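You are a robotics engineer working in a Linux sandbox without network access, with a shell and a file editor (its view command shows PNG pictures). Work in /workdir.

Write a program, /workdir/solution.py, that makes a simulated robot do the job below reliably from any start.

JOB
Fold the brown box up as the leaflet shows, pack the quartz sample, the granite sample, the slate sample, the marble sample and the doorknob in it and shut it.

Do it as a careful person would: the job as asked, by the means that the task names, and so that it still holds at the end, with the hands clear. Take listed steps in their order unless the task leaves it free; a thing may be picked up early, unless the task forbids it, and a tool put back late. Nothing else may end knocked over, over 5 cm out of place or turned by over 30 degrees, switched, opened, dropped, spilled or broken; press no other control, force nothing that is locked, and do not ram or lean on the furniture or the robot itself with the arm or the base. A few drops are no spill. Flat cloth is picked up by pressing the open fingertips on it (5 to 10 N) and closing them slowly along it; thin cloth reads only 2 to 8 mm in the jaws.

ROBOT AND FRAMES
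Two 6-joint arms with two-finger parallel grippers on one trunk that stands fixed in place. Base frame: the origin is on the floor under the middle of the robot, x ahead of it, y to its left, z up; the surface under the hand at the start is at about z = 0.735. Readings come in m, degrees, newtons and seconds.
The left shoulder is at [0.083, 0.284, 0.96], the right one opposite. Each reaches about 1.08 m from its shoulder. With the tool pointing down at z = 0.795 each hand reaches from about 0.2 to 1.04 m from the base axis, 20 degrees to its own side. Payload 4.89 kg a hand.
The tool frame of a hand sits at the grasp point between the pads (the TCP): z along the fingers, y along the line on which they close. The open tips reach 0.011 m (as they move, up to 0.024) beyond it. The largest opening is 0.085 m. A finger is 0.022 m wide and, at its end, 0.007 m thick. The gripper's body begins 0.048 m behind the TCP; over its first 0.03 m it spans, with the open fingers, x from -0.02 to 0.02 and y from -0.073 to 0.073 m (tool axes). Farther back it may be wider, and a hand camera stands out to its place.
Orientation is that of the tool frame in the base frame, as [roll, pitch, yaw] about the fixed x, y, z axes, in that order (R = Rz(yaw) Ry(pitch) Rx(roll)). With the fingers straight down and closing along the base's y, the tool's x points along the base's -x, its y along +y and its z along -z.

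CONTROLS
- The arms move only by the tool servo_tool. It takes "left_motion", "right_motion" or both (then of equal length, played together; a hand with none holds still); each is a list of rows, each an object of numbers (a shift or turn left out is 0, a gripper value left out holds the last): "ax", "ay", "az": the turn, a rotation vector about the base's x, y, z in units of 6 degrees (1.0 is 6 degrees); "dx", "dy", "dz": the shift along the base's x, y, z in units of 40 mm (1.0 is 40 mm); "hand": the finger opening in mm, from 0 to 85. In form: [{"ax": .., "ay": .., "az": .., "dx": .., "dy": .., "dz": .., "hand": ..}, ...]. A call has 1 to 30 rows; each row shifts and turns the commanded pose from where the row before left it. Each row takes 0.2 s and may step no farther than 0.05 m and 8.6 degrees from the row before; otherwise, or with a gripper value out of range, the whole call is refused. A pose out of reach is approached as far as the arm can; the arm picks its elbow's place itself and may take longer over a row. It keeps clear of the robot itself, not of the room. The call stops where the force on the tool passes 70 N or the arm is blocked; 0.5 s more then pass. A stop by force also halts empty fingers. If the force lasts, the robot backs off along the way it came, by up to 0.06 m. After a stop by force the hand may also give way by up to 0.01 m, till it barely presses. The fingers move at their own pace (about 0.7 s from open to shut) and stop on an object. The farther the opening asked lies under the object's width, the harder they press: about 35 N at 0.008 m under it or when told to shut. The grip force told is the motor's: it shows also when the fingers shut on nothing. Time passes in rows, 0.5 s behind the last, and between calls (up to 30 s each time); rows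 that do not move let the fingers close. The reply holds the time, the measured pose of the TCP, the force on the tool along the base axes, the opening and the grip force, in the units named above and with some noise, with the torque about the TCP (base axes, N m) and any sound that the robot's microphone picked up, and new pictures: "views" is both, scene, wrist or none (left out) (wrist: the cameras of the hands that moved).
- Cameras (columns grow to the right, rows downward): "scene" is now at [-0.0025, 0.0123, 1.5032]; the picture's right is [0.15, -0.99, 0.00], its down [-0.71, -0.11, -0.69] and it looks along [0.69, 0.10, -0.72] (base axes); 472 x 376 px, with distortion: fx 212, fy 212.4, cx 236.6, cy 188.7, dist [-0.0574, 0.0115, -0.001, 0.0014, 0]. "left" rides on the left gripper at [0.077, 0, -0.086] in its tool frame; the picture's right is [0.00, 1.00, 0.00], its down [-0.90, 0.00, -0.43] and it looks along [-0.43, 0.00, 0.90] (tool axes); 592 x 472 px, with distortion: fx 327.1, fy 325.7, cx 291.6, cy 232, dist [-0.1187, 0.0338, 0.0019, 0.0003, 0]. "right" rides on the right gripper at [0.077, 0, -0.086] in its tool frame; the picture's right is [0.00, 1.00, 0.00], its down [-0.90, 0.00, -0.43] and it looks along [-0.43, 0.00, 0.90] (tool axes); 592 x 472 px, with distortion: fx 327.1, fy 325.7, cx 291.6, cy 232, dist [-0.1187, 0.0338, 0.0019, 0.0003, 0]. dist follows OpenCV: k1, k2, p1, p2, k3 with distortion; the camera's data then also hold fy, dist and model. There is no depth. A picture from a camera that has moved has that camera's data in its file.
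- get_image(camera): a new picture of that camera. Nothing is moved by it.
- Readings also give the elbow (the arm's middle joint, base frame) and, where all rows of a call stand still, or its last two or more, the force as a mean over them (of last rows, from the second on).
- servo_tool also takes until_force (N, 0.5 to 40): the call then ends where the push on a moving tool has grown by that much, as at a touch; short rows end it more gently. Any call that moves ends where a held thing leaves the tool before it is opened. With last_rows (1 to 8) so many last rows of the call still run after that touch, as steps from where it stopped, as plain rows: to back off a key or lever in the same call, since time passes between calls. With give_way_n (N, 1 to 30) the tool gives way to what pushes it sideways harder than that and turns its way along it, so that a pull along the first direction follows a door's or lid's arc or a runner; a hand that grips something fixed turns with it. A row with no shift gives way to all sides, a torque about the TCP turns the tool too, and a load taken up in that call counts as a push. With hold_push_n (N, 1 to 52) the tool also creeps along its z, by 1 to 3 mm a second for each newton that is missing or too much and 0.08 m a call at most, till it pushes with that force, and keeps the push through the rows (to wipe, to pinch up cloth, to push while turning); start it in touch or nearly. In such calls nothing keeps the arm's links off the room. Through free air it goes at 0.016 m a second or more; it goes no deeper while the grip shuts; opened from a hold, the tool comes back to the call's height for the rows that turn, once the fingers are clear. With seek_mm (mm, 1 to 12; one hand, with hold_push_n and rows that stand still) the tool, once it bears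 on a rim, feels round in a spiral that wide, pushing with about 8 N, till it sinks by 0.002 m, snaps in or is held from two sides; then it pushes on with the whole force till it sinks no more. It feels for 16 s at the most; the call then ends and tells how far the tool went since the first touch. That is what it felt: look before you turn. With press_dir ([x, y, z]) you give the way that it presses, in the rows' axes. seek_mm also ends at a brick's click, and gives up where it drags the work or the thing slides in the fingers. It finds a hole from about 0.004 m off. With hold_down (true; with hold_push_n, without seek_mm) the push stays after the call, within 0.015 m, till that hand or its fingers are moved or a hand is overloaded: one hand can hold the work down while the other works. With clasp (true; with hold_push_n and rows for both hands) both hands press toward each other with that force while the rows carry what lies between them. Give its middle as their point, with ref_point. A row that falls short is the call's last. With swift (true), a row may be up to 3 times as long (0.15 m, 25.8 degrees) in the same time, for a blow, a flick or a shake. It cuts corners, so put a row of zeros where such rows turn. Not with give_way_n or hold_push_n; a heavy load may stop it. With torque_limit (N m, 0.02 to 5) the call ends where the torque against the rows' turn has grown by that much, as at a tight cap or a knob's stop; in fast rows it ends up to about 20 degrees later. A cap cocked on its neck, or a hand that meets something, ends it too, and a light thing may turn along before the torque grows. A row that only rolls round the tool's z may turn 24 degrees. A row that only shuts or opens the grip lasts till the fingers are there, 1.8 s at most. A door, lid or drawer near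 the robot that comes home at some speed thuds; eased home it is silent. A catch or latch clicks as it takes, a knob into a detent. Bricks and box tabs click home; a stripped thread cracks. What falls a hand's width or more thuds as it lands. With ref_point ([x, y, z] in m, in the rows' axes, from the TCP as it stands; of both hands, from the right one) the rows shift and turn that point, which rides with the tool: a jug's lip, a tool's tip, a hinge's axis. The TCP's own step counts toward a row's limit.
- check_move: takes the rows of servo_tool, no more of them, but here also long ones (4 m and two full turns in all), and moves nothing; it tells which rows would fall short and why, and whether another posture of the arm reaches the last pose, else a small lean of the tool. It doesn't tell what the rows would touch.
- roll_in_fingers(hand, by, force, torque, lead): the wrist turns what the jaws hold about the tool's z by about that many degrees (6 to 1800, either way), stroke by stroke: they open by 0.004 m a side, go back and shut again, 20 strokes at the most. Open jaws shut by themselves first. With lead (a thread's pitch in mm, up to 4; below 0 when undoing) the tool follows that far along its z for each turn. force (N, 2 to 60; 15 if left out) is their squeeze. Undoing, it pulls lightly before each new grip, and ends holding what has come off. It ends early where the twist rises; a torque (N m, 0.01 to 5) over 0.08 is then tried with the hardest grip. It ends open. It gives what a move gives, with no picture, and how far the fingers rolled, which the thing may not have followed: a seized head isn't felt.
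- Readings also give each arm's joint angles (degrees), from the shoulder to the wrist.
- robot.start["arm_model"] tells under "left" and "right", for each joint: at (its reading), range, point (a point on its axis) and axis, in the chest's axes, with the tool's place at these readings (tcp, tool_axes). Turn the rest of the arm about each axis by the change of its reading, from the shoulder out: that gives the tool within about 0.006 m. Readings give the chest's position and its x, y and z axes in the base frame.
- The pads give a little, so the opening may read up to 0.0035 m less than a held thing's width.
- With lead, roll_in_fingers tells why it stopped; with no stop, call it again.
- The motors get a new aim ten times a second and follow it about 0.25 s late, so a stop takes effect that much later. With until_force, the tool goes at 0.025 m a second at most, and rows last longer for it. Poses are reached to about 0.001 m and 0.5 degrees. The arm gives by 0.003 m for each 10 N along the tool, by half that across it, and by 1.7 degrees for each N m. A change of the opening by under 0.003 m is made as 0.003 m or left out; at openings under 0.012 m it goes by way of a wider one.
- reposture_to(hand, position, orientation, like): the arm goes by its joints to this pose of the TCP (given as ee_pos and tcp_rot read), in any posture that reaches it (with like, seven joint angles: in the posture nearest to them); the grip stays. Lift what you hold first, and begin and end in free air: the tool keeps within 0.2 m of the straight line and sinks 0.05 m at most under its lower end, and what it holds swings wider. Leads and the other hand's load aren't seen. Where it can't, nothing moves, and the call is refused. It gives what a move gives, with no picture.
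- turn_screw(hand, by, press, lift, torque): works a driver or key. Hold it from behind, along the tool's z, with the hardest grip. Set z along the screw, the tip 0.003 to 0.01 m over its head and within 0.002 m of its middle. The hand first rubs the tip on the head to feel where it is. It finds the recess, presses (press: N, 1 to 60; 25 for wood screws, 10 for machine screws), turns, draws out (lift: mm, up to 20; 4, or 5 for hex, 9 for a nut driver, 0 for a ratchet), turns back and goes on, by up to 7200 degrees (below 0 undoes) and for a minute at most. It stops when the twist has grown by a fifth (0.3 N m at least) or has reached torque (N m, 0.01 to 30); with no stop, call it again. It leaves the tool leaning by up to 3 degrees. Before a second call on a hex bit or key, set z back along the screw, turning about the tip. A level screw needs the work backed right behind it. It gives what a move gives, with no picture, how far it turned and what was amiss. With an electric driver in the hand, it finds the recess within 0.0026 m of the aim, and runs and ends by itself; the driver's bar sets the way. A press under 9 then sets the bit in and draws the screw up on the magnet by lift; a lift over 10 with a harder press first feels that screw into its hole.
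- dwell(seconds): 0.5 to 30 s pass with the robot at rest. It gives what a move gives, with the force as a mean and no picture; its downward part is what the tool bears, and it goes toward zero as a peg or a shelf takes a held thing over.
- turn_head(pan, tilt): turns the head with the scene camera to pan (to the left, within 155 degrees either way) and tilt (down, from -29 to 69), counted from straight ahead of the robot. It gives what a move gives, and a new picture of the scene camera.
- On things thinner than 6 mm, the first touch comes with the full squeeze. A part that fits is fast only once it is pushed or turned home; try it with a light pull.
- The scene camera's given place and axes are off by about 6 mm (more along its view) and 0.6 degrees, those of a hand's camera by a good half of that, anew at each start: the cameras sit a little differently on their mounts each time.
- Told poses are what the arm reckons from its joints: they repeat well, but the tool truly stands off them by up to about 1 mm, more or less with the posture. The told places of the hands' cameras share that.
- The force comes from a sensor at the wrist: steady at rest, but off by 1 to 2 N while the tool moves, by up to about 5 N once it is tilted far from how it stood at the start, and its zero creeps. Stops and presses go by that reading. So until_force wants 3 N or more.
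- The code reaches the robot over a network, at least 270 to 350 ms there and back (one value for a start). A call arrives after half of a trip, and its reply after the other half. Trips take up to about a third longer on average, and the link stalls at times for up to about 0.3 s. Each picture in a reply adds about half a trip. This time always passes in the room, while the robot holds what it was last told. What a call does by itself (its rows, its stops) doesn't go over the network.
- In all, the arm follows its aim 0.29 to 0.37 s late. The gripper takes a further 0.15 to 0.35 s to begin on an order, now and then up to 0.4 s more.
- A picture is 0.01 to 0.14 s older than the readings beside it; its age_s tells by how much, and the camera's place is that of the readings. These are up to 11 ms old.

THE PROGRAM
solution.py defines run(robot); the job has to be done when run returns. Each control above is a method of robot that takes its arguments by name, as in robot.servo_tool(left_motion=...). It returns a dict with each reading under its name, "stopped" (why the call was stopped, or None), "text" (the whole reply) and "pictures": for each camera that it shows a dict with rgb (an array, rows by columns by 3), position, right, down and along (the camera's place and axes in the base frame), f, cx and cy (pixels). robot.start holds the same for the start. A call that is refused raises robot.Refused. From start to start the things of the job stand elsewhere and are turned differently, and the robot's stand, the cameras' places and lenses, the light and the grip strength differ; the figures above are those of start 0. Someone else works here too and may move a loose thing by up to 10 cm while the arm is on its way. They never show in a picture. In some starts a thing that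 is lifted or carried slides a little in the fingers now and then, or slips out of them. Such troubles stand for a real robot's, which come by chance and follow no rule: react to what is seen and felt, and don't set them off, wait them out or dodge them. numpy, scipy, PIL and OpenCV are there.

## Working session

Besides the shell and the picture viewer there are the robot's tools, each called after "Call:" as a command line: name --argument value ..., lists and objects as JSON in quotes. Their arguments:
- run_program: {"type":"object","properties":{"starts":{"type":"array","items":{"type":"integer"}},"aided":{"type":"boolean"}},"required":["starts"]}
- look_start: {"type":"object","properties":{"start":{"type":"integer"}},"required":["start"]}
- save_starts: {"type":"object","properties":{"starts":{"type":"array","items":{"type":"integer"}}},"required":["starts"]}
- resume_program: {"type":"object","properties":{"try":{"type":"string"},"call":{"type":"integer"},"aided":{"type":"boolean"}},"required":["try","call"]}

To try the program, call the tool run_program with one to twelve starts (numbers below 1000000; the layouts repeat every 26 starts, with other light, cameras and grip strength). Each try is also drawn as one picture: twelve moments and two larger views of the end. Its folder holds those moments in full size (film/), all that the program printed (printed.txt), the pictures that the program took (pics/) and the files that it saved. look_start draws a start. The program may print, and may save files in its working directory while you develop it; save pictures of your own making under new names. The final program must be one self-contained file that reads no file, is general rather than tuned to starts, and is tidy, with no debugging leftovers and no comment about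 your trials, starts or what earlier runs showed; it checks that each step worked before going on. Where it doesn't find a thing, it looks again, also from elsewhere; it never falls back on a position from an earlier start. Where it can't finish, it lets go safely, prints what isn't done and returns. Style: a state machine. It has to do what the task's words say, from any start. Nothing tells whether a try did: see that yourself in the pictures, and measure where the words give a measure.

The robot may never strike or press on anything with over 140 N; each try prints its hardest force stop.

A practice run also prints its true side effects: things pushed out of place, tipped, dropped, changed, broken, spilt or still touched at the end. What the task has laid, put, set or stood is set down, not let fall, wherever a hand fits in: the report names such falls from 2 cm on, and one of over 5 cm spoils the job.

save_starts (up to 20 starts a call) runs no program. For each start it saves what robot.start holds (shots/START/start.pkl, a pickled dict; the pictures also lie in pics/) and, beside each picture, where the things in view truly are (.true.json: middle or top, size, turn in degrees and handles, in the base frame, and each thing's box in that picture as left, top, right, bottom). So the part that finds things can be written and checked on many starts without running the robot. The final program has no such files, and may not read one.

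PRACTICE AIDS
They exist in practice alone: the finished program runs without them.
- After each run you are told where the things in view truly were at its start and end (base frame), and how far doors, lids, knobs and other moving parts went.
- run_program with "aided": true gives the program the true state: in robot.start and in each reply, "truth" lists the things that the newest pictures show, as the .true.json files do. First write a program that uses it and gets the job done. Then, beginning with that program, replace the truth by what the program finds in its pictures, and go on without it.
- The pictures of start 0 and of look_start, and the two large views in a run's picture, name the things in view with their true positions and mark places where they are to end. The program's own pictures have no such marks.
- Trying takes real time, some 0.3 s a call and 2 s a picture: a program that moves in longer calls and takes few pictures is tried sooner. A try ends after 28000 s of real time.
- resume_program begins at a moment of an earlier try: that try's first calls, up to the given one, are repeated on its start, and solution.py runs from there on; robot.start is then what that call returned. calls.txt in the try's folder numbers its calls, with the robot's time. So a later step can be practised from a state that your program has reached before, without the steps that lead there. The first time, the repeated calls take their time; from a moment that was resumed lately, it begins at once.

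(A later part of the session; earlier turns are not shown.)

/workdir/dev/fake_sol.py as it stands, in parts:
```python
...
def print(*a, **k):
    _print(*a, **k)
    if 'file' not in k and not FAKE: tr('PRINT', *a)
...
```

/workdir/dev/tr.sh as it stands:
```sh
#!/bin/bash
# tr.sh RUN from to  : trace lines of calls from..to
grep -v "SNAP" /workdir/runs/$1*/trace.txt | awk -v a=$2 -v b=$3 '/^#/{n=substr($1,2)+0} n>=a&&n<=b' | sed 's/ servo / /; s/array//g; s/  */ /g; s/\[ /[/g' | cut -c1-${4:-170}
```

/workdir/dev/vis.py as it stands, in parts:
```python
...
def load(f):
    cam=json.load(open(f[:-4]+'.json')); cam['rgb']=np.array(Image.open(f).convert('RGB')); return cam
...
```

Call:
run_program --starts '[7,2,8,9,11,13]' --aided true

```text
start 7: the program ran to its end; ended at 723 s after 313 calls; force stops 0; side effects: none; picture: runs/041_start7/film.png
truly, at the start (base frame, m): brown box middle [0.711, 0.074, 0.736], turned 6.0 degrees; quartz sample middle [0.72, -0.241, 0.753], turned -90.0 degrees; brown box inside top [0.711, 0.076, 0.738], turned 6.0 degrees; granite sample middle [0.72, -0.173, 0.753], turned -90.0 degrees; slate sample middle [0.806, -0.241, 0.753], turned -90.0 degrees; marble sample middle [0.806, -0.173, 0.753], turned -90.0 degrees; doorknob middle [0.882, -0.207, 0.754], turned -90.0 degrees; brown box left side middle [0.611, 0.062, 0.736], turned to -0.0 degrees (shut 90.0, open 0.0); brown box left back ear middle [0.599, 0.167, 0.736], turned to 0.0 degrees (shut 90.0, open 0.0); brown box back wall middle [0.699, 0.179, 0.736], turned to -0.0 degrees (shut 90.0, open 0.0); brown box left front ear middle [0.623, -0.044, 0.736], turned to -0.0 degrees (shut 90.0, open 0.0); brown box left lid wing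 middle [0.597, 0.272, 0.736], turned to 0.0 degrees (shut 90.0, open 0.0); brown box front wall middle [0.723, -0.031, 0.736], turned to -0.0 degrees (shut 90.0, open 0.0); brown box lid middle [0.688, 0.279, 0.736], turned to 0.0 degrees (shut 90.0, open 0.0); brown box wall top middle [0.726, -0.058, 0.736], turned to -0.0 degrees (shut 90.0, open 0.0); brown box inner wall middle [0.729, -0.085, 0.736], turned to 0.0 degrees (shut 90.0, open 0.0)
truly, at the end (base frame, m): brown box middle [0.692, -0.02, 0.736], turned -1.0 degrees; brown box inside top [0.692, -0.018, 0.738], turned -1.0 degrees; slate sample middle [0.66, -0.004, 0.748], turned -91.0 degrees; marble sample middle [0.726, -0.006, 0.748], turned -91.0 degrees; doorknob middle [0.695, 0.034, 0.749], turned 0.0 degrees; brown box lid middle [0.692, -0.013, 0.783], turned to 93.4 degrees (shut 90.0, open 0.0); brown box wall top middle [0.691, -0.098, 0.785], turned to 84.7 degrees (shut 90.0, open 0.0); brown box lid flap middle [0.691, -0.09, 0.763], turned to 86.3 degrees (shut 90.0, open 0.0); brown box inner wall middle [0.691, -0.094, 0.761], turned to 94.4 degrees (shut 90.0, open 0.0); brown box front wall middle [0.691, -0.102, 0.761], turned to 89.4 degrees (shut 90.0, open 0.0); brown box right lid wing middle [0.763, -0.016, 0.765], turned to 95.5 degrees (shut 90.0, open 0.0); brown box right side middle [0.769, -0.021, 0.761], turned to 90.5 degrees (shut 90.0, open 0.0); brown box left lid wing middle [0.623, -0.015, 0.765], turned to 98.7 degrees (shut 90.0, open 0.0); brown box left side middle [0.616, -0.019, 0.761], turned to 90.4 degrees (shut 90.0, open 0.0); brown box back wall middle [0.694, 0.063, 0.761], turned to 87.5 degrees (shut 90.0, open 0.0); brown box right back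 ear middle [0.743, 0.058, 0.76], turned to 89.4 degrees (shut 90.0, open 0.0)
truly, parts that move: brown box left side turns from 90 (shut) to 0 (open) degrees: -0 at the start, -0 to 152.4 on the way, 90.4 at the end; brown box left back ear turns from 90 (shut) to 0 (open) degrees: 0 at the start, -51 to 172 on the way, 89.4 at the end; brown box back wall turns from 90 (shut) to 0 (open) degrees: -0 at the start, -0 to 90.6 on the way, 87.5 at the end; brown box left front ear turns from 90 (shut) to 0 (open) degrees: -0 at the start, -51.1 to 153.6 on the way, 89.6 at the end; brown box left lid wing turns from 90 (shut) to 0 (open) degrees: 0 at the start, 0 to 172 on the way, 98.7 at the end; brown box front wall turns from 90 (shut) to 0 (open) degrees: -0 at the start, -0 to 90.7 on the way, 89.4 at the end; brown box lid turns from 90 (shut) to 0 (open) degrees: 0 at the start, -0.9 to 93.4 on the way, 93.4 at the end; brown box wall top turns from 90 (shut) to 0 (open) degrees: -0 at the start, -0 to 98.3 on the way, 84.7 at the end
The box is folded, packed and shut.
END t722 n313 fs=90 nfe=90 ffe=90 fw=96 fl=86 F=89 T=85 I=94 lid=93 {'raise_front': 2}

start 2: the program ran to its end; ended at 755 s after 306 calls; force stops 0; side effects: none; picture: runs/041_start2/film.png
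truly, at the start (base frame, m): brown box middle [0.729, 0.227, 0.736], turned 24.0 degrees; quartz sample middle [0.72, -0.091, 0.753], turned -90.0 degrees; brown box inside top [0.728, 0.228, 0.738], turned 24.0 degrees; granite sample middle [0.72, -0.023, 0.753], turned -90.0 degrees; slate sample middle [0.806, -0.091, 0.753], turned -90.0 degrees; marble sample middle [0.806, -0.023, 0.753], turned -90.0 degrees; doorknob middle [0.882, -0.057, 0.754], turned -90.0 degrees; brown box left back ear middle [0.594, 0.282, 0.736], turned to 0.0 degrees (shut 90.0, open 0.0); brown box back wall middle [0.686, 0.324, 0.736], turned to -0.0 degrees (shut 90.0, open 0.0); brown box left lid wing middle [0.561, 0.381, 0.736], turned to 0.0 degrees (shut 90.0, open 0.0); blue swatch board middle [0.8, -0.057, 0.739], turned -90.0 degrees; brown box lid middle [0.645, 0.415, 0.736], turned to -0.0 degrees (shut 90.0, open 0.0); brown box left side middle [0.637, 0.186, 0.736], turned to 0.0 degrees (shut 90.0, open 0.0); brown box right back ear middle [0.778, 0.364, 0.736], turned to 0.0 degrees (shut 90.0, open 0.0); brown box right lid wing middle [0.726, 0.455, 0.736], turned to 0.0 degrees (shut 90.0, open 0.0); brown box lid flap middle [0.606, 0.503, 0.736], turned to 0.0 degrees (shut 90.0, open 0.0)
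truly, at the end (base frame, m): brown box middle [0.688, 0.134, 0.736], turned -1.0 degrees; brown box inside top [0.688, 0.136, 0.738], turned -1.0 degrees; slate sample middle [0.655, 0.151, 0.748], turned -91.0 degrees; marble sample middle [0.72, 0.15, 0.748], turned -91.0 degrees; doorknob middle [0.689, 0.189, 0.749], turned 0.0 degrees; brown box lid middle [0.688, 0.14, 0.783], turned to 91.4 degrees (shut 90.0, open 0.0); brown box wall top middle [0.687, 0.056, 0.785], turned to 83.1 degrees (shut 90.0, open 0.0); brown box lid flap middle [0.688, 0.063, 0.762], turned to 88.8 degrees (shut 90.0, open 0.0); brown box inner wall middle [0.687, 0.06, 0.762], turned to 95.9 degrees (shut 90.0, open 0.0); brown box front wall middle [0.687, 0.053, 0.761], turned to 89.4 degrees (shut 90.0, open 0.0); brown box right lid wing middle [0.758, 0.136, 0.765], turned to 97.0 degrees (shut 90.0, open 0.0); brown box right side middle [0.765, 0.133, 0.761], turned to 89.3 degrees (shut 90.0, open 0.0); brown box left front ear middle [0.64, 0.056, 0.761], turned to 89.6 degrees (shut 90.0, open 0.0); brown box left lid wing middle [0.619, 0.138, 0.765], turned to 98.4 degrees (shut 90.0, open 0.0); brown box left side middle [0.612, 0.135, 0.761], turned to 89.3 degrees (shut 90.0, open 0.0); brown box back wall middle [0.689, 0.216, 0.761], turned to 89.7 degrees (shut 90.0, open 0.0)
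truly, parts that move: brown box left back ear turns from 90 (shut) to 0 (open) degrees: 0 at the start, -50.3 to 172 on the way, 89.6 at the end; brown box back wall turns from 90 (shut) to 0 (open) degrees: -0 at the start, -0.2 to 90.6 on the way, 89.7 at the end; brown box left lid wing turns from 90 (shut) to 0 (open) degrees: 0 at the start, 0 to 172 on the way, 98.4 at the end; brown box lid turns from 90 (shut) to 0 (open) degrees: -0 at the start, -0.9 to 91.4 on the way, 91.4 at the end; brown box left side turns from 90 (shut) to 0 (open) degrees: 0 at the start, 0 to 152.2 on the way, 89.3 at the end; brown box right back ear turns from 90 (shut) to 0 (open) degrees: 0 at the start, -62.9 to 170.8 on the way, 90 at the end; brown box right lid wing turns from 90 (shut) to 0 (open) degrees: 0 at the start, 0 to 172 on the way, 97 at the end; brown box lid flap turns from 90 (shut) to 0 (open) degrees: 0 at the start, 0 to 121.8 on the way, 88.8 at the end
The box is folded, packed and shut.
END t755 n306 fs=89 nfe=90 ffe=90 fw=97 fl=89 F=89 T=83 I=96 lid=91 {'place_blank': 3, 'raise_front': 3}

start 8: the program ran to its end; ended at 1453 s after 681 calls; force stops 0; side effects: none; picture: runs/041_start8/film.png
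truly, at the start (base frame, m): brown box middle [0.785, 0.161, 0.736], turned -3.0 degrees; quartz sample middle [0.72, -0.141, 0.753], turned -90.0 degrees; brown box inside top [0.785, 0.162, 0.738], turned -3.0 degrees; granite sample middle [0.72, -0.073, 0.753], turned -90.0 degrees; slate sample middle [0.806, -0.141, 0.753], turned -90.0 degrees; marble sample middle [0.806, -0.073, 0.753], turned -90.0 degrees; doorknob middle [0.882, -0.107, 0.754], turned -90.0 degrees; brown box left side middle [0.684, 0.165, 0.736], turned to -0.0 degrees (shut 90.0, open 0.0); brown box left back ear middle [0.689, 0.27, 0.736], turned to 0.0 degrees (shut 90.0, open 0.0); brown box left front ear middle [0.68, 0.058, 0.736], turned to -0.0 degrees (shut 90.0, open 0.0); blue swatch board middle [0.8, -0.107, 0.739], turned -90.0 degrees; brown box back wall middle [0.79, 0.266, 0.736], turned to -0.0 degrees (shut 90.0, open 0.0); brown box left lid wing middle [0.704, 0.374, 0.736], turned to 0.0 degrees (shut 90.0, open 0.0); brown box front wall middle [0.78, 0.055, 0.736], turned to -0.0 degrees (shut 90.0, open 0.0); brown box inner wall middle [0.778, 0.001, 0.736], turned to 0.0 degrees (shut 90.0, open 0.0); brown box wall top middle [0.779, 0.028, 0.736], turned to -0.0 degrees (shut 90.0, open 0.0)
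truly, at the end (base frame, m): brown box middle [0.651, 0.081, 0.736], turned 0.0 degrees; quartz sample middle [0.669, -0.076, 0.759], turned -89.0 degrees; brown box inside top [0.651, 0.083, 0.738], turned 0.0 degrees; granite sample middle [0.721, -0.073, 0.753], turned -90.0 degrees; slate sample middle [0.806, -0.141, 0.753], turned -90.0 degrees; marble sample middle [0.806, -0.073, 0.753], turned -90.0 degrees; doorknob middle [0.882, -0.107, 0.754], turned -90.0 degrees; brown box wall top middle [0.65, 0.003, 0.785], turned to 84.6 degrees (shut 90.0, open 0.0); brown box front wall middle [0.65, -0.001, 0.761], turned to 89.4 degrees (shut 90.0, open 0.0); brown box lid flap middle [0.652, 0.343, 0.844], turned to 65.0 degrees (shut 90.0, open 0.0); brown box inner wall middle [0.65, 0.007, 0.761], turned to 94.5 degrees (shut 90.0, open 0.0); brown box left front ear middle [0.603, 0.003, 0.761], turned to 89.6 degrees (shut 90.0, open 0.0); brown box right front ear middle [0.698, 0.003, 0.761], turned to 89.6 degrees (shut 90.0, open 0.0); blue swatch board middle [0.8, -0.107, 0.739], turned -90.0 degrees; brown box left side middle [0.574, 0.082, 0.761], turned to 90.0 degrees (shut 90.0, open 0.0); brown box right side middle [0.728, 0.081, 0.761], turned to 88.9 degrees (shut 90.0, open 0.0)
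truly, parts that move: brown box left side turns from 90 (shut) to 0 (open) degrees: -0 at the start, -0 to 153.6 on the way, 90 at the end; brown box left back ear turns from 90 (shut) to 0 (open) degrees: 0 at the start, -55.2 to 171.6 on the way, 91.1 at the end; brown box left front ear turns from 90 (shut) to 0 (open) degrees: -0 at the start, -55.2 to 156.1 on the way, 89.6 at the end; brown box back wall turns from 90 (shut) to 0 (open) degrees: -0 at the start, -0.2 to 89 on the way, 26.7 at the end; brown box left lid wing turns from 90 (shut) to 0 (open) degrees: 0 at the start, 0 to 172 on the way, 99.2 at the end; brown box front wall turns from 90 (shut) to 0 (open) degrees: -0 at the start, -0 to 90.9 on the way, 89.4 at the end; brown box inner wall turns from 90 (shut) to 0 (open) degrees: 0 at the start, 0 to 108 on the way, 94.5 at the end; brown box wall top turns from 90 (shut) to 0 (open) degrees: -0 at the start, -0 to 97.9 on the way, 84.6 at the end
Trouble while trying to pack: the thing slipped out of the fingers
Trouble while trying to pack: the thing is no longer where it was
Trouble while trying to pack: the thing is no longer where it was
Trouble while trying to pack: the thing is no longer where it was
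Trouble while trying to pack: the thing is no longer where it was
Trouble while trying to pack: the thing is no longer where it was
Trouble while trying to pack: the thing is no longer where it was
Trouble while trying to pack: the thing is no longer where it was
Trouble while trying to pack: the thing is no longer where it was
Trouble while trying to pack: the thing is no longer where it was
Trouble while trying to pack: the thing is no longer where it was
Trouble while trying to pack: the thing is no longer where it was
Trouble while trying to pack: the thing is no longer where it was
Trouble while trying to pack: the thing is no longer where it was
Trouble while trying to pack: the thing is no longer where it was
Trouble while trying to pack: the thing is no longer where it was
Trouble while trying to pack: the thing is no longer where it was
Trouble while trying to pack: the thing is no longer where it was
Could not pack: it does not come right.
Not done: pack; swing_lid; shut_lid; slide_back.
END t1453 n681 ns=90 fs=89 nfe=90 ffe=90 fl=65 F=89 T=85 I=94 {'pack': 19}

start 9: the program ran to its end; ended at 704 s after 291 calls; force stops 0; side effects: none; picture: runs/041_start9/film.png
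truly, at the start (base frame, m): brown box middle [0.772, 0.068, 0.736], turned -6.0 degrees; quartz sample middle [0.705, -0.248, 0.753], turned -86.0 degrees; brown box inside top [0.772, 0.07, 0.738], turned -6.0 degrees; granite sample middle [0.701, -0.181, 0.753], turned -86.0 degrees; slate sample middle [0.791, -0.243, 0.753], turned -86.0 degrees; marble sample middle [0.786, -0.175, 0.753], turned -86.0 degrees; doorknob middle [0.864, -0.204, 0.754], turned -86.0 degrees; brown box left back ear middle [0.684, 0.183, 0.736], turned to 0.0 degrees (shut 90.0, open 0.0); brown box left lid wing middle [0.705, 0.286, 0.736], turned to 0.0 degrees (shut 90.0, open 0.0); brown box back wall middle [0.783, 0.173, 0.736], turned to -0.0 degrees (shut 90.0, open 0.0); brown box lid middle [0.794, 0.273, 0.736], turned to 0.0 degrees (shut 90.0, open 0.0); brown box left side middle [0.672, 0.079, 0.736], turned to -0.0 degrees (shut 90.0, open 0.0); brown box lid flap middle [0.805, 0.368, 0.736], turned to 0.0 degrees (shut 90.0, open 0.0); brown box right lid wing middle [0.885, 0.266, 0.736], turned to 0.0 degrees (shut 90.0, open 0.0); brown box right back ear middle [0.883, 0.162, 0.736], turned to 0.0 degrees (shut 90.0, open 0.0); brown box right side middle [0.872, 0.057, 0.736], turned to -0.0 degrees (shut 90.0, open 0.0)
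truly, at the end (base frame, m): brown box middle [0.69, -0.018, 0.736], turned 0.0 degrees; brown box inside top [0.69, -0.016, 0.738], turned 0.0 degrees; slate sample middle [0.656, -0.002, 0.748], turned -90.0 degrees; marble sample middle [0.723, -0.003, 0.748], turned -90.0 degrees; doorknob middle [0.69, 0.037, 0.749], turned 4.0 degrees; brown box wall top middle [0.69, -0.096, 0.785], turned to 83.9 degrees (shut 90.0, open 0.0); brown box lid middle [0.69, -0.011, 0.783], turned to 93.4 degrees (shut 90.0, open 0.0); brown box lid flap middle [0.69, -0.088, 0.763], turned to 86.3 degrees (shut 90.0, open 0.0); brown box inner wall middle [0.69, -0.092, 0.762], turned to 95.2 degrees (shut 90.0, open 0.0); brown box front wall middle [0.69, -0.1, 0.761], turned to 89.4 degrees (shut 90.0, open 0.0); brown box right lid wing middle [0.76, -0.014, 0.765], turned to 97.1 degrees (shut 90.0, open 0.0); brown box right side middle [0.767, -0.018, 0.761], turned to 89.9 degrees (shut 90.0, open 0.0); brown box left lid wing middle [0.621, -0.013, 0.765], turned to 98.6 degrees (shut 90.0, open 0.0); brown box left side middle [0.614, -0.018, 0.761], turned to 89.5 degrees (shut 90.0, open 0.0); brown box back wall middle [0.691, 0.065, 0.761], turned to 87.5 degrees (shut 90.0, open 0.0); brown box right back ear middle [0.74, 0.061, 0.76], turned to 89.4 degrees (shut 90.0, open 0.0)
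truly, parts that move: brown box left back ear turns from 90 (shut) to 0 (open) degrees: 0 at the start, -54 to 172 on the way, 89.4 at the end; brown box left lid wing turns from 90 (shut) to 0 (open) degrees: 0 at the start, 0 to 172 on the way, 98.6 at the end; brown box back wall turns from 90 (shut) to 0 (open) degrees: -0 at the start, -0.1 to 90.6 on the way, 87.5 at the end; brown box lid turns from 90 (shut) to 0 (open) degrees: 0 at the start, -1 to 93.4 on the way, 93.4 at the end; brown box left side turns from 90 (shut) to 0 (open) degrees: -0 at the start, -0 to 153.3 on the way, 89.5 at the end; brown box lid flap turns from 90 (shut) to 0 (open) degrees: 0 at the start, 0 to 125.1 on the way, 86.3 at the end; brown box right lid wing turns from 90 (shut) to 0 (open) degrees: 0 at the start, 0 to 172 on the way, 97.1 at the end; brown box right back ear turns from 90 (shut) to 0 (open) degrees: 0 at the start, -56.4 to 172 on the way, 89.4 at the end
The box is folded, packed and shut.
END t704 n291 fs=90 nfe=90 ffe=90 fw=97 fl=86 F=89 T=84 I=95 lid=93 {}

start 11: the program ran to its end; ended at 766 s after 320 calls; force stops 0; side effects: none; picture: runs/041_start11/film.png
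truly, at the start (base frame, m): brown box middle [0.783, 0.152, 0.736], turned 6.0 degrees; quartz sample middle [0.761, -0.198, 0.753], turned -89.0 degrees; brown box inside top [0.783, 0.154, 0.738], turned 6.0 degrees; granite sample middle [0.76, -0.13, 0.753], turned -89.0 degrees; slate sample middle [0.847, -0.197, 0.753], turned -89.0 degrees; marble sample middle [0.846, -0.129, 0.753], turned -89.0 degrees; doorknob middle [0.923, -0.162, 0.754], turned -89.0 degrees; brown box left back ear middle [0.671, 0.245, 0.736], turned to 0.0 degrees (shut 90.0, open 0.0); brown box left lid wing middle [0.669, 0.35, 0.736], turned to 0.0 degrees (shut 90.0, open 0.0); brown box back wall middle [0.771, 0.257, 0.736], turned to -0.0 degrees (shut 90.0, open 0.0); brown box lid middle [0.76, 0.357, 0.736], turned to 0.0 degrees (shut 90.0, open 0.0); brown box left side middle [0.683, 0.141, 0.736], turned to -0.0 degrees (shut 90.0, open 0.0); brown box lid flap middle [0.749, 0.452, 0.736], turned to 0.0 degrees (shut 90.0, open 0.0); brown box right lid wing middle [0.849, 0.37, 0.736], turned to 0.0 degrees (shut 90.0, open 0.0); brown box right back ear middle [0.871, 0.268, 0.736], turned to 0.0 degrees (shut 90.0, open 0.0); brown box right side middle [0.883, 0.163, 0.736], turned to -0.0 degrees (shut 90.0, open 0.0)
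truly, at the end (base frame, m): brown box middle [0.74, 0.024, 0.736], turned -1.0 degrees; brown box inside top [0.74, 0.026, 0.738], turned -1.0 degrees; slate sample middle [0.707, 0.039, 0.748], turned -91.0 degrees; marble sample middle [0.773, 0.039, 0.748], turned -91.0 degrees; doorknob middle [0.743, 0.078, 0.749], turned 1.0 degrees; brown box wall top middle [0.739, -0.054, 0.785], turned to 78.7 degrees (shut 90.0, open 0.0); brown box lid middle [0.74, 0.03, 0.784], turned to 91.3 degrees (shut 90.0, open 0.0); brown box lid flap middle [0.74, -0.047, 0.763], turned to 88.8 degrees (shut 90.0, open 0.0); brown box inner wall middle [0.739, -0.05, 0.762], turned to 100.3 degrees (shut 90.0, open 0.0); brown box front wall middle [0.739, -0.058, 0.761], turned to 89.5 degrees (shut 90.0, open 0.0); brown box right lid wing middle [0.811, 0.026, 0.765], turned to 94.8 degrees (shut 90.0, open 0.0); brown box right front ear middle [0.787, -0.055, 0.761], turned to 89.6 degrees (shut 90.0, open 0.0); brown box right side middle [0.817, 0.023, 0.761], turned to 89.2 degrees (shut 90.0, open 0.0); brown box left front ear middle [0.692, -0.054, 0.761], turned to 89.6 degrees (shut 90.0, open 0.0); brown box left lid wing middle [0.671, 0.028, 0.765], turned to 98.6 degrees (shut 90.0, open 0.0); brown box left side middle [0.663, 0.025, 0.761], turned to 89.2 degrees (shut 90.0, open 0.0)
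truly, parts that move: brown box left back ear turns from 90 (shut) to 0 (open) degrees: 0 at the start, -62 to 172 on the way, 89.5 at the end; brown box left lid wing turns from 90 (shut) to 0 (open) degrees: 0 at the start, 0 to 172 on the way, 98.6 at the end; brown box back wall turns from 90 (shut) to 0 (open) degrees: -0 at the start, -1 to 90.6 on the way, 89.5 at the end; brown box lid turns from 90 (shut) to 0 (open) degrees: 0 at the start, -1 to 91.3 on the way, 91.3 at the end; brown box left side turns from 90 (shut) to 0 (open) degrees: -0 at the start, -0 to 155.6 on the way, 89.2 at the end; brown box lid flap turns from 90 (shut) to 0 (open) degrees: 0 at the start, 0 to 121.3 on the way, 88.8 at the end; brown box right lid wing turns from 90 (shut) to 0 (open) degrees: 0 at the start, 0 to 172 on the way, 94.8 at the end; brown box right back ear turns from 90 (shut) to 0 (open) degrees: 0 at the start, -35.9 to 172 on the way, 89.6 at the end
The box is folded, packed and shut.
END t765 n320 fs=89 nfe=90 ffe=90 fw=95 fl=89 F=90 T=79 I=100 lid=91 {'raise_front': 5}

start 13: the program ran to its end; ended at 743 s after 317 calls; force stops 0; side effects: none; picture: runs/041_start13/film.png
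truly, at the start (base frame, m): brown box middle [0.831, 0.189, 0.736], turned 16.0 degrees; quartz sample middle [0.77, -0.191, 0.753], turned -90.0 degrees; brown box inside top [0.83, 0.191, 0.738], turned 16.0 degrees; granite sample middle [0.77, -0.123, 0.753], turned -90.0 degrees; slate sample middle [0.856, -0.191, 0.753], turned -90.0 degrees; marble sample middle [0.856, -0.123, 0.753], turned -90.0 degrees; doorknob middle [0.932, -0.157, 0.754], turned -90.0 degrees; brown box left side middle [0.734, 0.161, 0.736], turned to -0.0 degrees (shut 90.0, open 0.0); brown box left back ear middle [0.705, 0.262, 0.736], turned to 0.0 degrees (shut 90.0, open 0.0); brown box left front ear middle [0.764, 0.058, 0.736], turned to -0.0 degrees (shut 90.0, open 0.0); brown box left lid wing middle [0.686, 0.365, 0.736], turned to 0.0 degrees (shut 90.0, open 0.0); brown box back wall middle [0.801, 0.291, 0.736], turned to -0.0 degrees (shut 90.0, open 0.0); brown box front wall middle [0.86, 0.087, 0.736], turned to -0.0 degrees (shut 90.0, open 0.0); brown box lid middle [0.773, 0.387, 0.736], turned to 0.0 degrees (shut 90.0, open 0.0); brown box wall top middle [0.868, 0.061, 0.736], turned to -0.0 degrees (shut 90.0, open 0.0); blue swatch board middle [0.85, -0.157, 0.739], turned -90.0 degrees
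truly, at the end (base frame, m): brown box middle [0.742, 0.032, 0.736], turned -1.0 degrees; slate sample middle [0.709, 0.048, 0.748], turned -91.0 degrees; marble sample middle [0.774, 0.046, 0.748], turned -92.0 degrees; doorknob middle [0.743, 0.086, 0.749], turned -1.0 degrees; brown box lid middle [0.742, 0.039, 0.786], turned to 91.3 degrees (shut 90.0, open 0.0); brown box wall top middle [0.741, -0.047, 0.785], turned to 82.9 degrees (shut 90.0, open 0.0); brown box lid flap middle [0.741, -0.038, 0.769], turned to 88.1 degrees (shut 90.0, open 0.0); brown box inner wall middle [0.741, -0.043, 0.762], turned to 96.2 degrees (shut 90.0, open 0.0); brown box right lid wing middle [0.812, 0.035, 0.768], turned to 96.3 degrees (shut 90.0, open 0.0); brown box front wall middle [0.741, -0.05, 0.761], turned to 89.4 degrees (shut 90.0, open 0.0); brown box right front ear middle [0.789, -0.047, 0.761], turned to 89.6 degrees (shut 90.0, open 0.0); brown box right side middle [0.819, 0.031, 0.761], turned to 89.3 degrees (shut 90.0, open 0.0); brown box left lid wing middle [0.673, 0.036, 0.768], turned to 98.5 degrees (shut 90.0, open 0.0); brown box left front ear middle [0.694, -0.046, 0.761], turned to 89.6 degrees (shut 90.0, open 0.0); brown box left side middle [0.665, 0.033, 0.761], turned to 89.4 degrees (shut 90.0, open 0.0); brown box right back ear middle [0.793, 0.11, 0.761], turned to 89.4 degrees (shut 90.0, open 0.0)
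truly, parts that move: brown box left side turns from 90 (shut) to 0 (open) degrees: -0 at the start, -0 to 152.3 on the way, 89.4 at the end; brown box left back ear turns from 90 (shut) to 0 (open) degrees: 0 at the start, -50.7 to 172 on the way, 89.4 at the end; brown box left front ear turns from 90 (shut) to 0 (open) degrees: -0 at the start, -50.7 to 155.8 on the way, 89.6 at the end; brown box left lid wing turns from 90 (shut) to 0 (open) degrees: 0 at the start, 0 to 172 on the way, 98.5 at the end; brown box back wall turns from 90 (shut) to 0 (open) degrees: -0 at the start, -0.1 to 90.5 on the way, 89.4 at the end; brown box front wall turns from 90 (shut) to 0 (open) degrees: -0 at the start, -0 to 91 on the way, 89.4 at the end; brown box lid turns from 90 (shut) to 0 (open) degrees: 0 at the start, -1 to 91.5 on the way, 91.3 at the end; brown box wall top turns from 90 (shut) to 0 (open) degrees: -0 at the start, -0 to 86.5 on the way, 82.9 at the end
Trouble while trying to pack: the thing slipped out of the fingers
The box is folded, packed and shut.
END t742 n317 fs=89 ffe=90 nw=98 fw=96 fl=88 F=89 T=83 I=96 lid=91 {'place_blank': 3, 'pack': 7}
```

```bash
cd /workdir; grep "== pack" runs/041_start8/trace.txt | cut -c1-16 | head -4 | tr '\n' ' '; echo; n=$(grep "== pack" runs/041_start8/trace.txt | head -1 | sed 's/.*n=\([0-9]*\) SNAP.*/\1/'); dev/tr.sh 041_start8 $n $((n+45)) 330 | sed 's/ | .*b\[/ b[/; s/ | [a-z].*I=[0-9]*//'
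```

```text
== pack n=194 SN == pack n=208 SN == pack n=236 SN == pack n=264 SN 
#194 t475 free_lid R[-2.1 124.6 130.1] f[-0.7 -0. -0.5] w0.0 b[0.1 -5.8] 0.7
#195 t477 pack R[15.2 -30. 185.4] f[-0.6 -0.4 0. ] w0.0 b[0.1 -5.8] 0.6
#198 picture x3 right
 EYES track True f0.23 [651.2 80.4 -1.3] err[0.5 -1. -0.9] B 26/? cpu 1.3
 EYES contents cpu 0.0
#199 t483 pack R[57.4 -219.6 117.1] f[-1.2 -0.1 0.2] w54.1 b[-0.2 0.9] 0.6
#201 picture x2 right
 EYES closer :[719.7 -142.4 -0.9] z8 f0.31 qua[-0.3 -1.4]; cpu 0.5
#202 t487 pack R[75.4 -221.3 42.3] f[-0.6 -1.3 0.8] w54.1 b[-0.2 0.9] 0.6
#203 t489 pack R[75.1 -221.2 14.3] f[-0.4 -0.5 1.7] w54.1 b[-0.2 0.9] 0.6
#204 t491 pack R[75.5 -221.1 11.5] f[-0.3 -0.3 1.1] w35.8g b[-0.2 0.9] 0.6
#205 t493 pack R[17.9 -126.5 65.4] f[-0.4 -0.5 0.1] w25.9 b[-0.5 1. ] 0.9 stopped in row 9 (right hand): LEFT
#206 t495 pack R[17.5 -126.4 67.6] f[-0.7 0.1 0.7] w44.2 b[-0.5 1. ] 0.9
PRINT Trouble while trying to pack: the thing slipped out of the fingers
#207 t497 pack L[-3.8 376.5 148. ] f[0.5 0.3 0.4] w0.0 b[-0.5 1. ] 0.9
#208 t498 pack R[17.5 -126.5 110.1] f[-1.1 -0.2 0.8] w44.2 b[-0.5 1. ] 0.9
#209 t500 pack R[14.4 -29.8 184.9] f[-1.2 -0.1 0.5] w0.0 b[-0.5 1. ] 0.9
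#212 picture x3 right
 EYES track True f0.24 [651.2 80.7 -1.3] err[0.5 -0.7 -0.9] B 26/? cpu 1.4
 EYES contents cpu 0.0
#213 t506 pack R[86.8 -188.4 250. ] f[-0.7 -0. 0.8] w85.1 b[-0.2 0.6] 0.6
#215 picture x2 right
 EYES things :[882.7 -110.1 -3.7] z8 f0.30 doo[0.7 -3.1]; :[670.2 -75.7 1.8] z2 f0.30 qua[1.2 0.3]; :[806.9 -75.2 0.5] z8 f0.28 mar[0.9 -2.2]; :[806. -142.7 -0.6] z8 f0.25 sla[-0. -1.7]; cpu 2.7
#216 t512 pack R[65.2 -128.3 210. ] f[-0.1 -0.1 0.8] w85.1 b[-0.2 0.6] 0.6
#218 picture x2 right
 EYES things :[881.2 -110.1 7.6] z8 f0.28 doo[-0.8 -3.1]; :[804.2 -142.9 -1. ] z8 f0.26 sla[-1.8 -1.9]; :[805.2 -75.5 -1.9] z8 f0.21 mar[-0.8 -2.5]; cpu 2.7
#219 t519 pack R[147.5 -226.8 200.6] f[-1.2 -0.5 1.2] w85.1 b[-0.2 0.6] 0.6
#221 picture x2 right | ffe=90 nw=99 fw=94 fl=65 F=89 T=85
 EYES things :[882.9 -108.9 7.4] z8 f0.32 doo[0.9 -1.9]; :[807. -74.5 -0.8] z8 f0.31 mar[1. -1.5]; :[806.3 -142.1 -0.7] z8 f0.26 sla[0.3 -1.1]; cpu 3.8
#222 t526 pack R[84.3 -78.1 250.5] f[-0.5 -0.5 0.1] w85.1 b[-0.5 0.7] 0.9
#224 picture x2 right
 EYES things :[880.3 -110. 7.4] z8 f0.30 doo[-1.7 -3. ]; :[804.4 -142.2 -0.8] z8 f0.26 sla[-1.6 -1.2]; :[805.5 -74.7 -0.8] z8 f0.18 mar[-0.5 -1.7]; :[669.6 -79.2 -10. ] z2 f0.14 qua[0.6 -3.2]; cpu 2.7
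#225 t533 pack R[89.5 -297.6 250.1] f[-0.6 -1. 0.6] w85.1 b[-0.5 0.7] 0.9
#227 picture x2 right | ffe=90 nw=99 fw=94 fl=65 F=89 T=85 B=27
 EYES things :[883.6 -109.4 15. ] z8 f0.31 doo[1.6 -2.4]; :[808.1 -75.3 -0.7] z8 f0.29 mar[2.1 -2.3]; :[807.2 -142.9 -0.3] z8 f0.26 sla[1.2 -1.9]; :[672.2 -70.5 15.2] z2 f0.12 qua[3.2 5.5]; cpu 5.3
#228 t542 pack R[17.4 -189. 250.3] f[-0.9 -0.5 1.2] w85.1 b[-0.2 0.6] 0.6
#231 picture x3 right
 EYES things :[882.1 -111.3 9.3] z8 f0.28 doo[0.1 -4.3]; :[806.2 -76.3 -0.3] z8 f0.26 mar[0.2 -3.3]; :[805.2 -143.9 -1.4] z8 f0.23 sla[-0.8 -2.9]; :[668. -76.3 3.8] z2 f0.14 qua[-1. -0.3]; cpu 3.2
#232 t550 pack R[5.9 -156.6 110.8] f[-0.9 -0.7 0.3] w54.4 b[-0.5 0.7] 0.9
#234 picture x2 right
 EYES closer None cpu 0.5
PRINT Trouble while trying to pack: the thing is no longer where it was
#235 t553 pack L[-3.7 376. 148.4] f[-0.4 -0.2 0. ] w0.0 b[-0.5 0.7] 0.9
#236 t555 pack R[5.9 -156.8 110.8] f[-1. -0.5 0.4] w54.4 b[-0.5 0.7] 0.9
#237 t557 pack R[14.7 -29.6 185. ] f[-0.7 -0.4 0.3] w0.0 b[-0.5 0.7] 0.9
```

```bash
cd /workdir; for s in 11 2 7; do echo start $s; grep -v SNAP runs/041_start$s/trace.txt | grep -E "find_edge" | tail -2; grep -v SNAP runs/041_start$s/trace.txt | awk '/square_sides/{p=1} /roll_front/{p=0} p' | grep -E "EYES" | cut -c1-140; done; python3 -c "
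import json; E=json.load(open('dev/edges.json')); print([E[k][2] for k in (11,2,7)])"
```

```text
start 11
   EYES find_edge True 647.7770269535882 cpu 0.0
   EYES find_edge True 651.4108587728218 cpu 0.0
   EYES track True f0.29 [705.  123.3   2. ] err[ 0.6 -0.1  0.1] ns 92/92 fs 88/88 nfe 80/81 ffe 81/82 cpu 2.6
   EYES track True f0.29 [704.4 123.5   1.9] err[ 1.6 -0.1  0.1] ns 91/? fs 89/? nfe 80/81 ffe 82/82 F -1/? cpu 2.6
   EYES track True f0.29 [703.  123.6   1.8] err[1.5 0.  0. ] ns 92/? fs 88/? nfe 79/81 ffe 82/82 F -0/? cpu 2.4
   EYES track True f0.28 [702.  123.3   1.8] err[ 1.   0.  -0.1] ns 92/? fs 88/? nfe 80/81 ffe 82/82 F -0/? cpu 2.5
   EYES track True f0.29 [700.7 123.3   1.6] err[1.  0.2 0. ] ns 92/? fs 88/? nfe 80/81 ffe 82/82 F -0/? cpu 2.7
   EYES track True f0.28 [702.5 123.3   1.5] err[ 0.9  0.1 -0.1] ns 85/85 fs 85/85 nfe 80/81 ffe 82/82 F 40/41 cpu 2.5
start 2
   EYES find_edge True 597.8914481515179 cpu 0.0
   EYES find_edge True 598.9306937475415 cpu 0.0
   EYES track True f0.27 [652.7 227.5   3.1] err[-0.6  1.4 -0. ] ns 91/90 fs 92/92 nfe 82/82 ffe 80/81 cpu 2.6
   EYES track True f0.28 [648.7 228.6   1.8] err[-1.   1.5 -0. ] ns 91/? fs 92/? nfe 81/82 ffe 80/81 F 1/? cpu 2.4
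   EYES track True f0.28 [646.8 228.5   1.3] err[-1.3  1.9 -0.2] ns 91/? fs 92/? nfe 81/82 ffe 80/81 F 1/? cpu 2.5
   EYES track True f0.27 [648.6 228.9   1.6] err[-1.2  1.7  0.1] ns 86/86 fs 86/86 nfe 81/82 ffe 81/82 F 39/40 cpu 2.9
start 7
   EYES find_edge True 604.9972823014729 cpu 0.0
   EYES find_edge True 603.656904722861 cpu 0.0
   EYES track True f0.31 [658.2  66.4   1.9] err[ 1.6  0.1 -0.5] ns 90/90 fs 92/92 nfe 80/82 ffe 82/83 cpu 2.4
   EYES track True f0.31 [652.9  67.3   1. ] err[ 1.8 -0.1 -0.4] ns 90/? fs 92/? nfe 80/82 ffe 82/83 F 0/? cpu 2.8
   EYES track True f0.30 [654.6  67.5   1. ] err[ 1.4  0.2 -0.4] ns 85/85 fs 87/88 nfe 80/82 ffe 83/84 F 40/41 cpu 2.7
[650.0, 600.0, 600.0]
```

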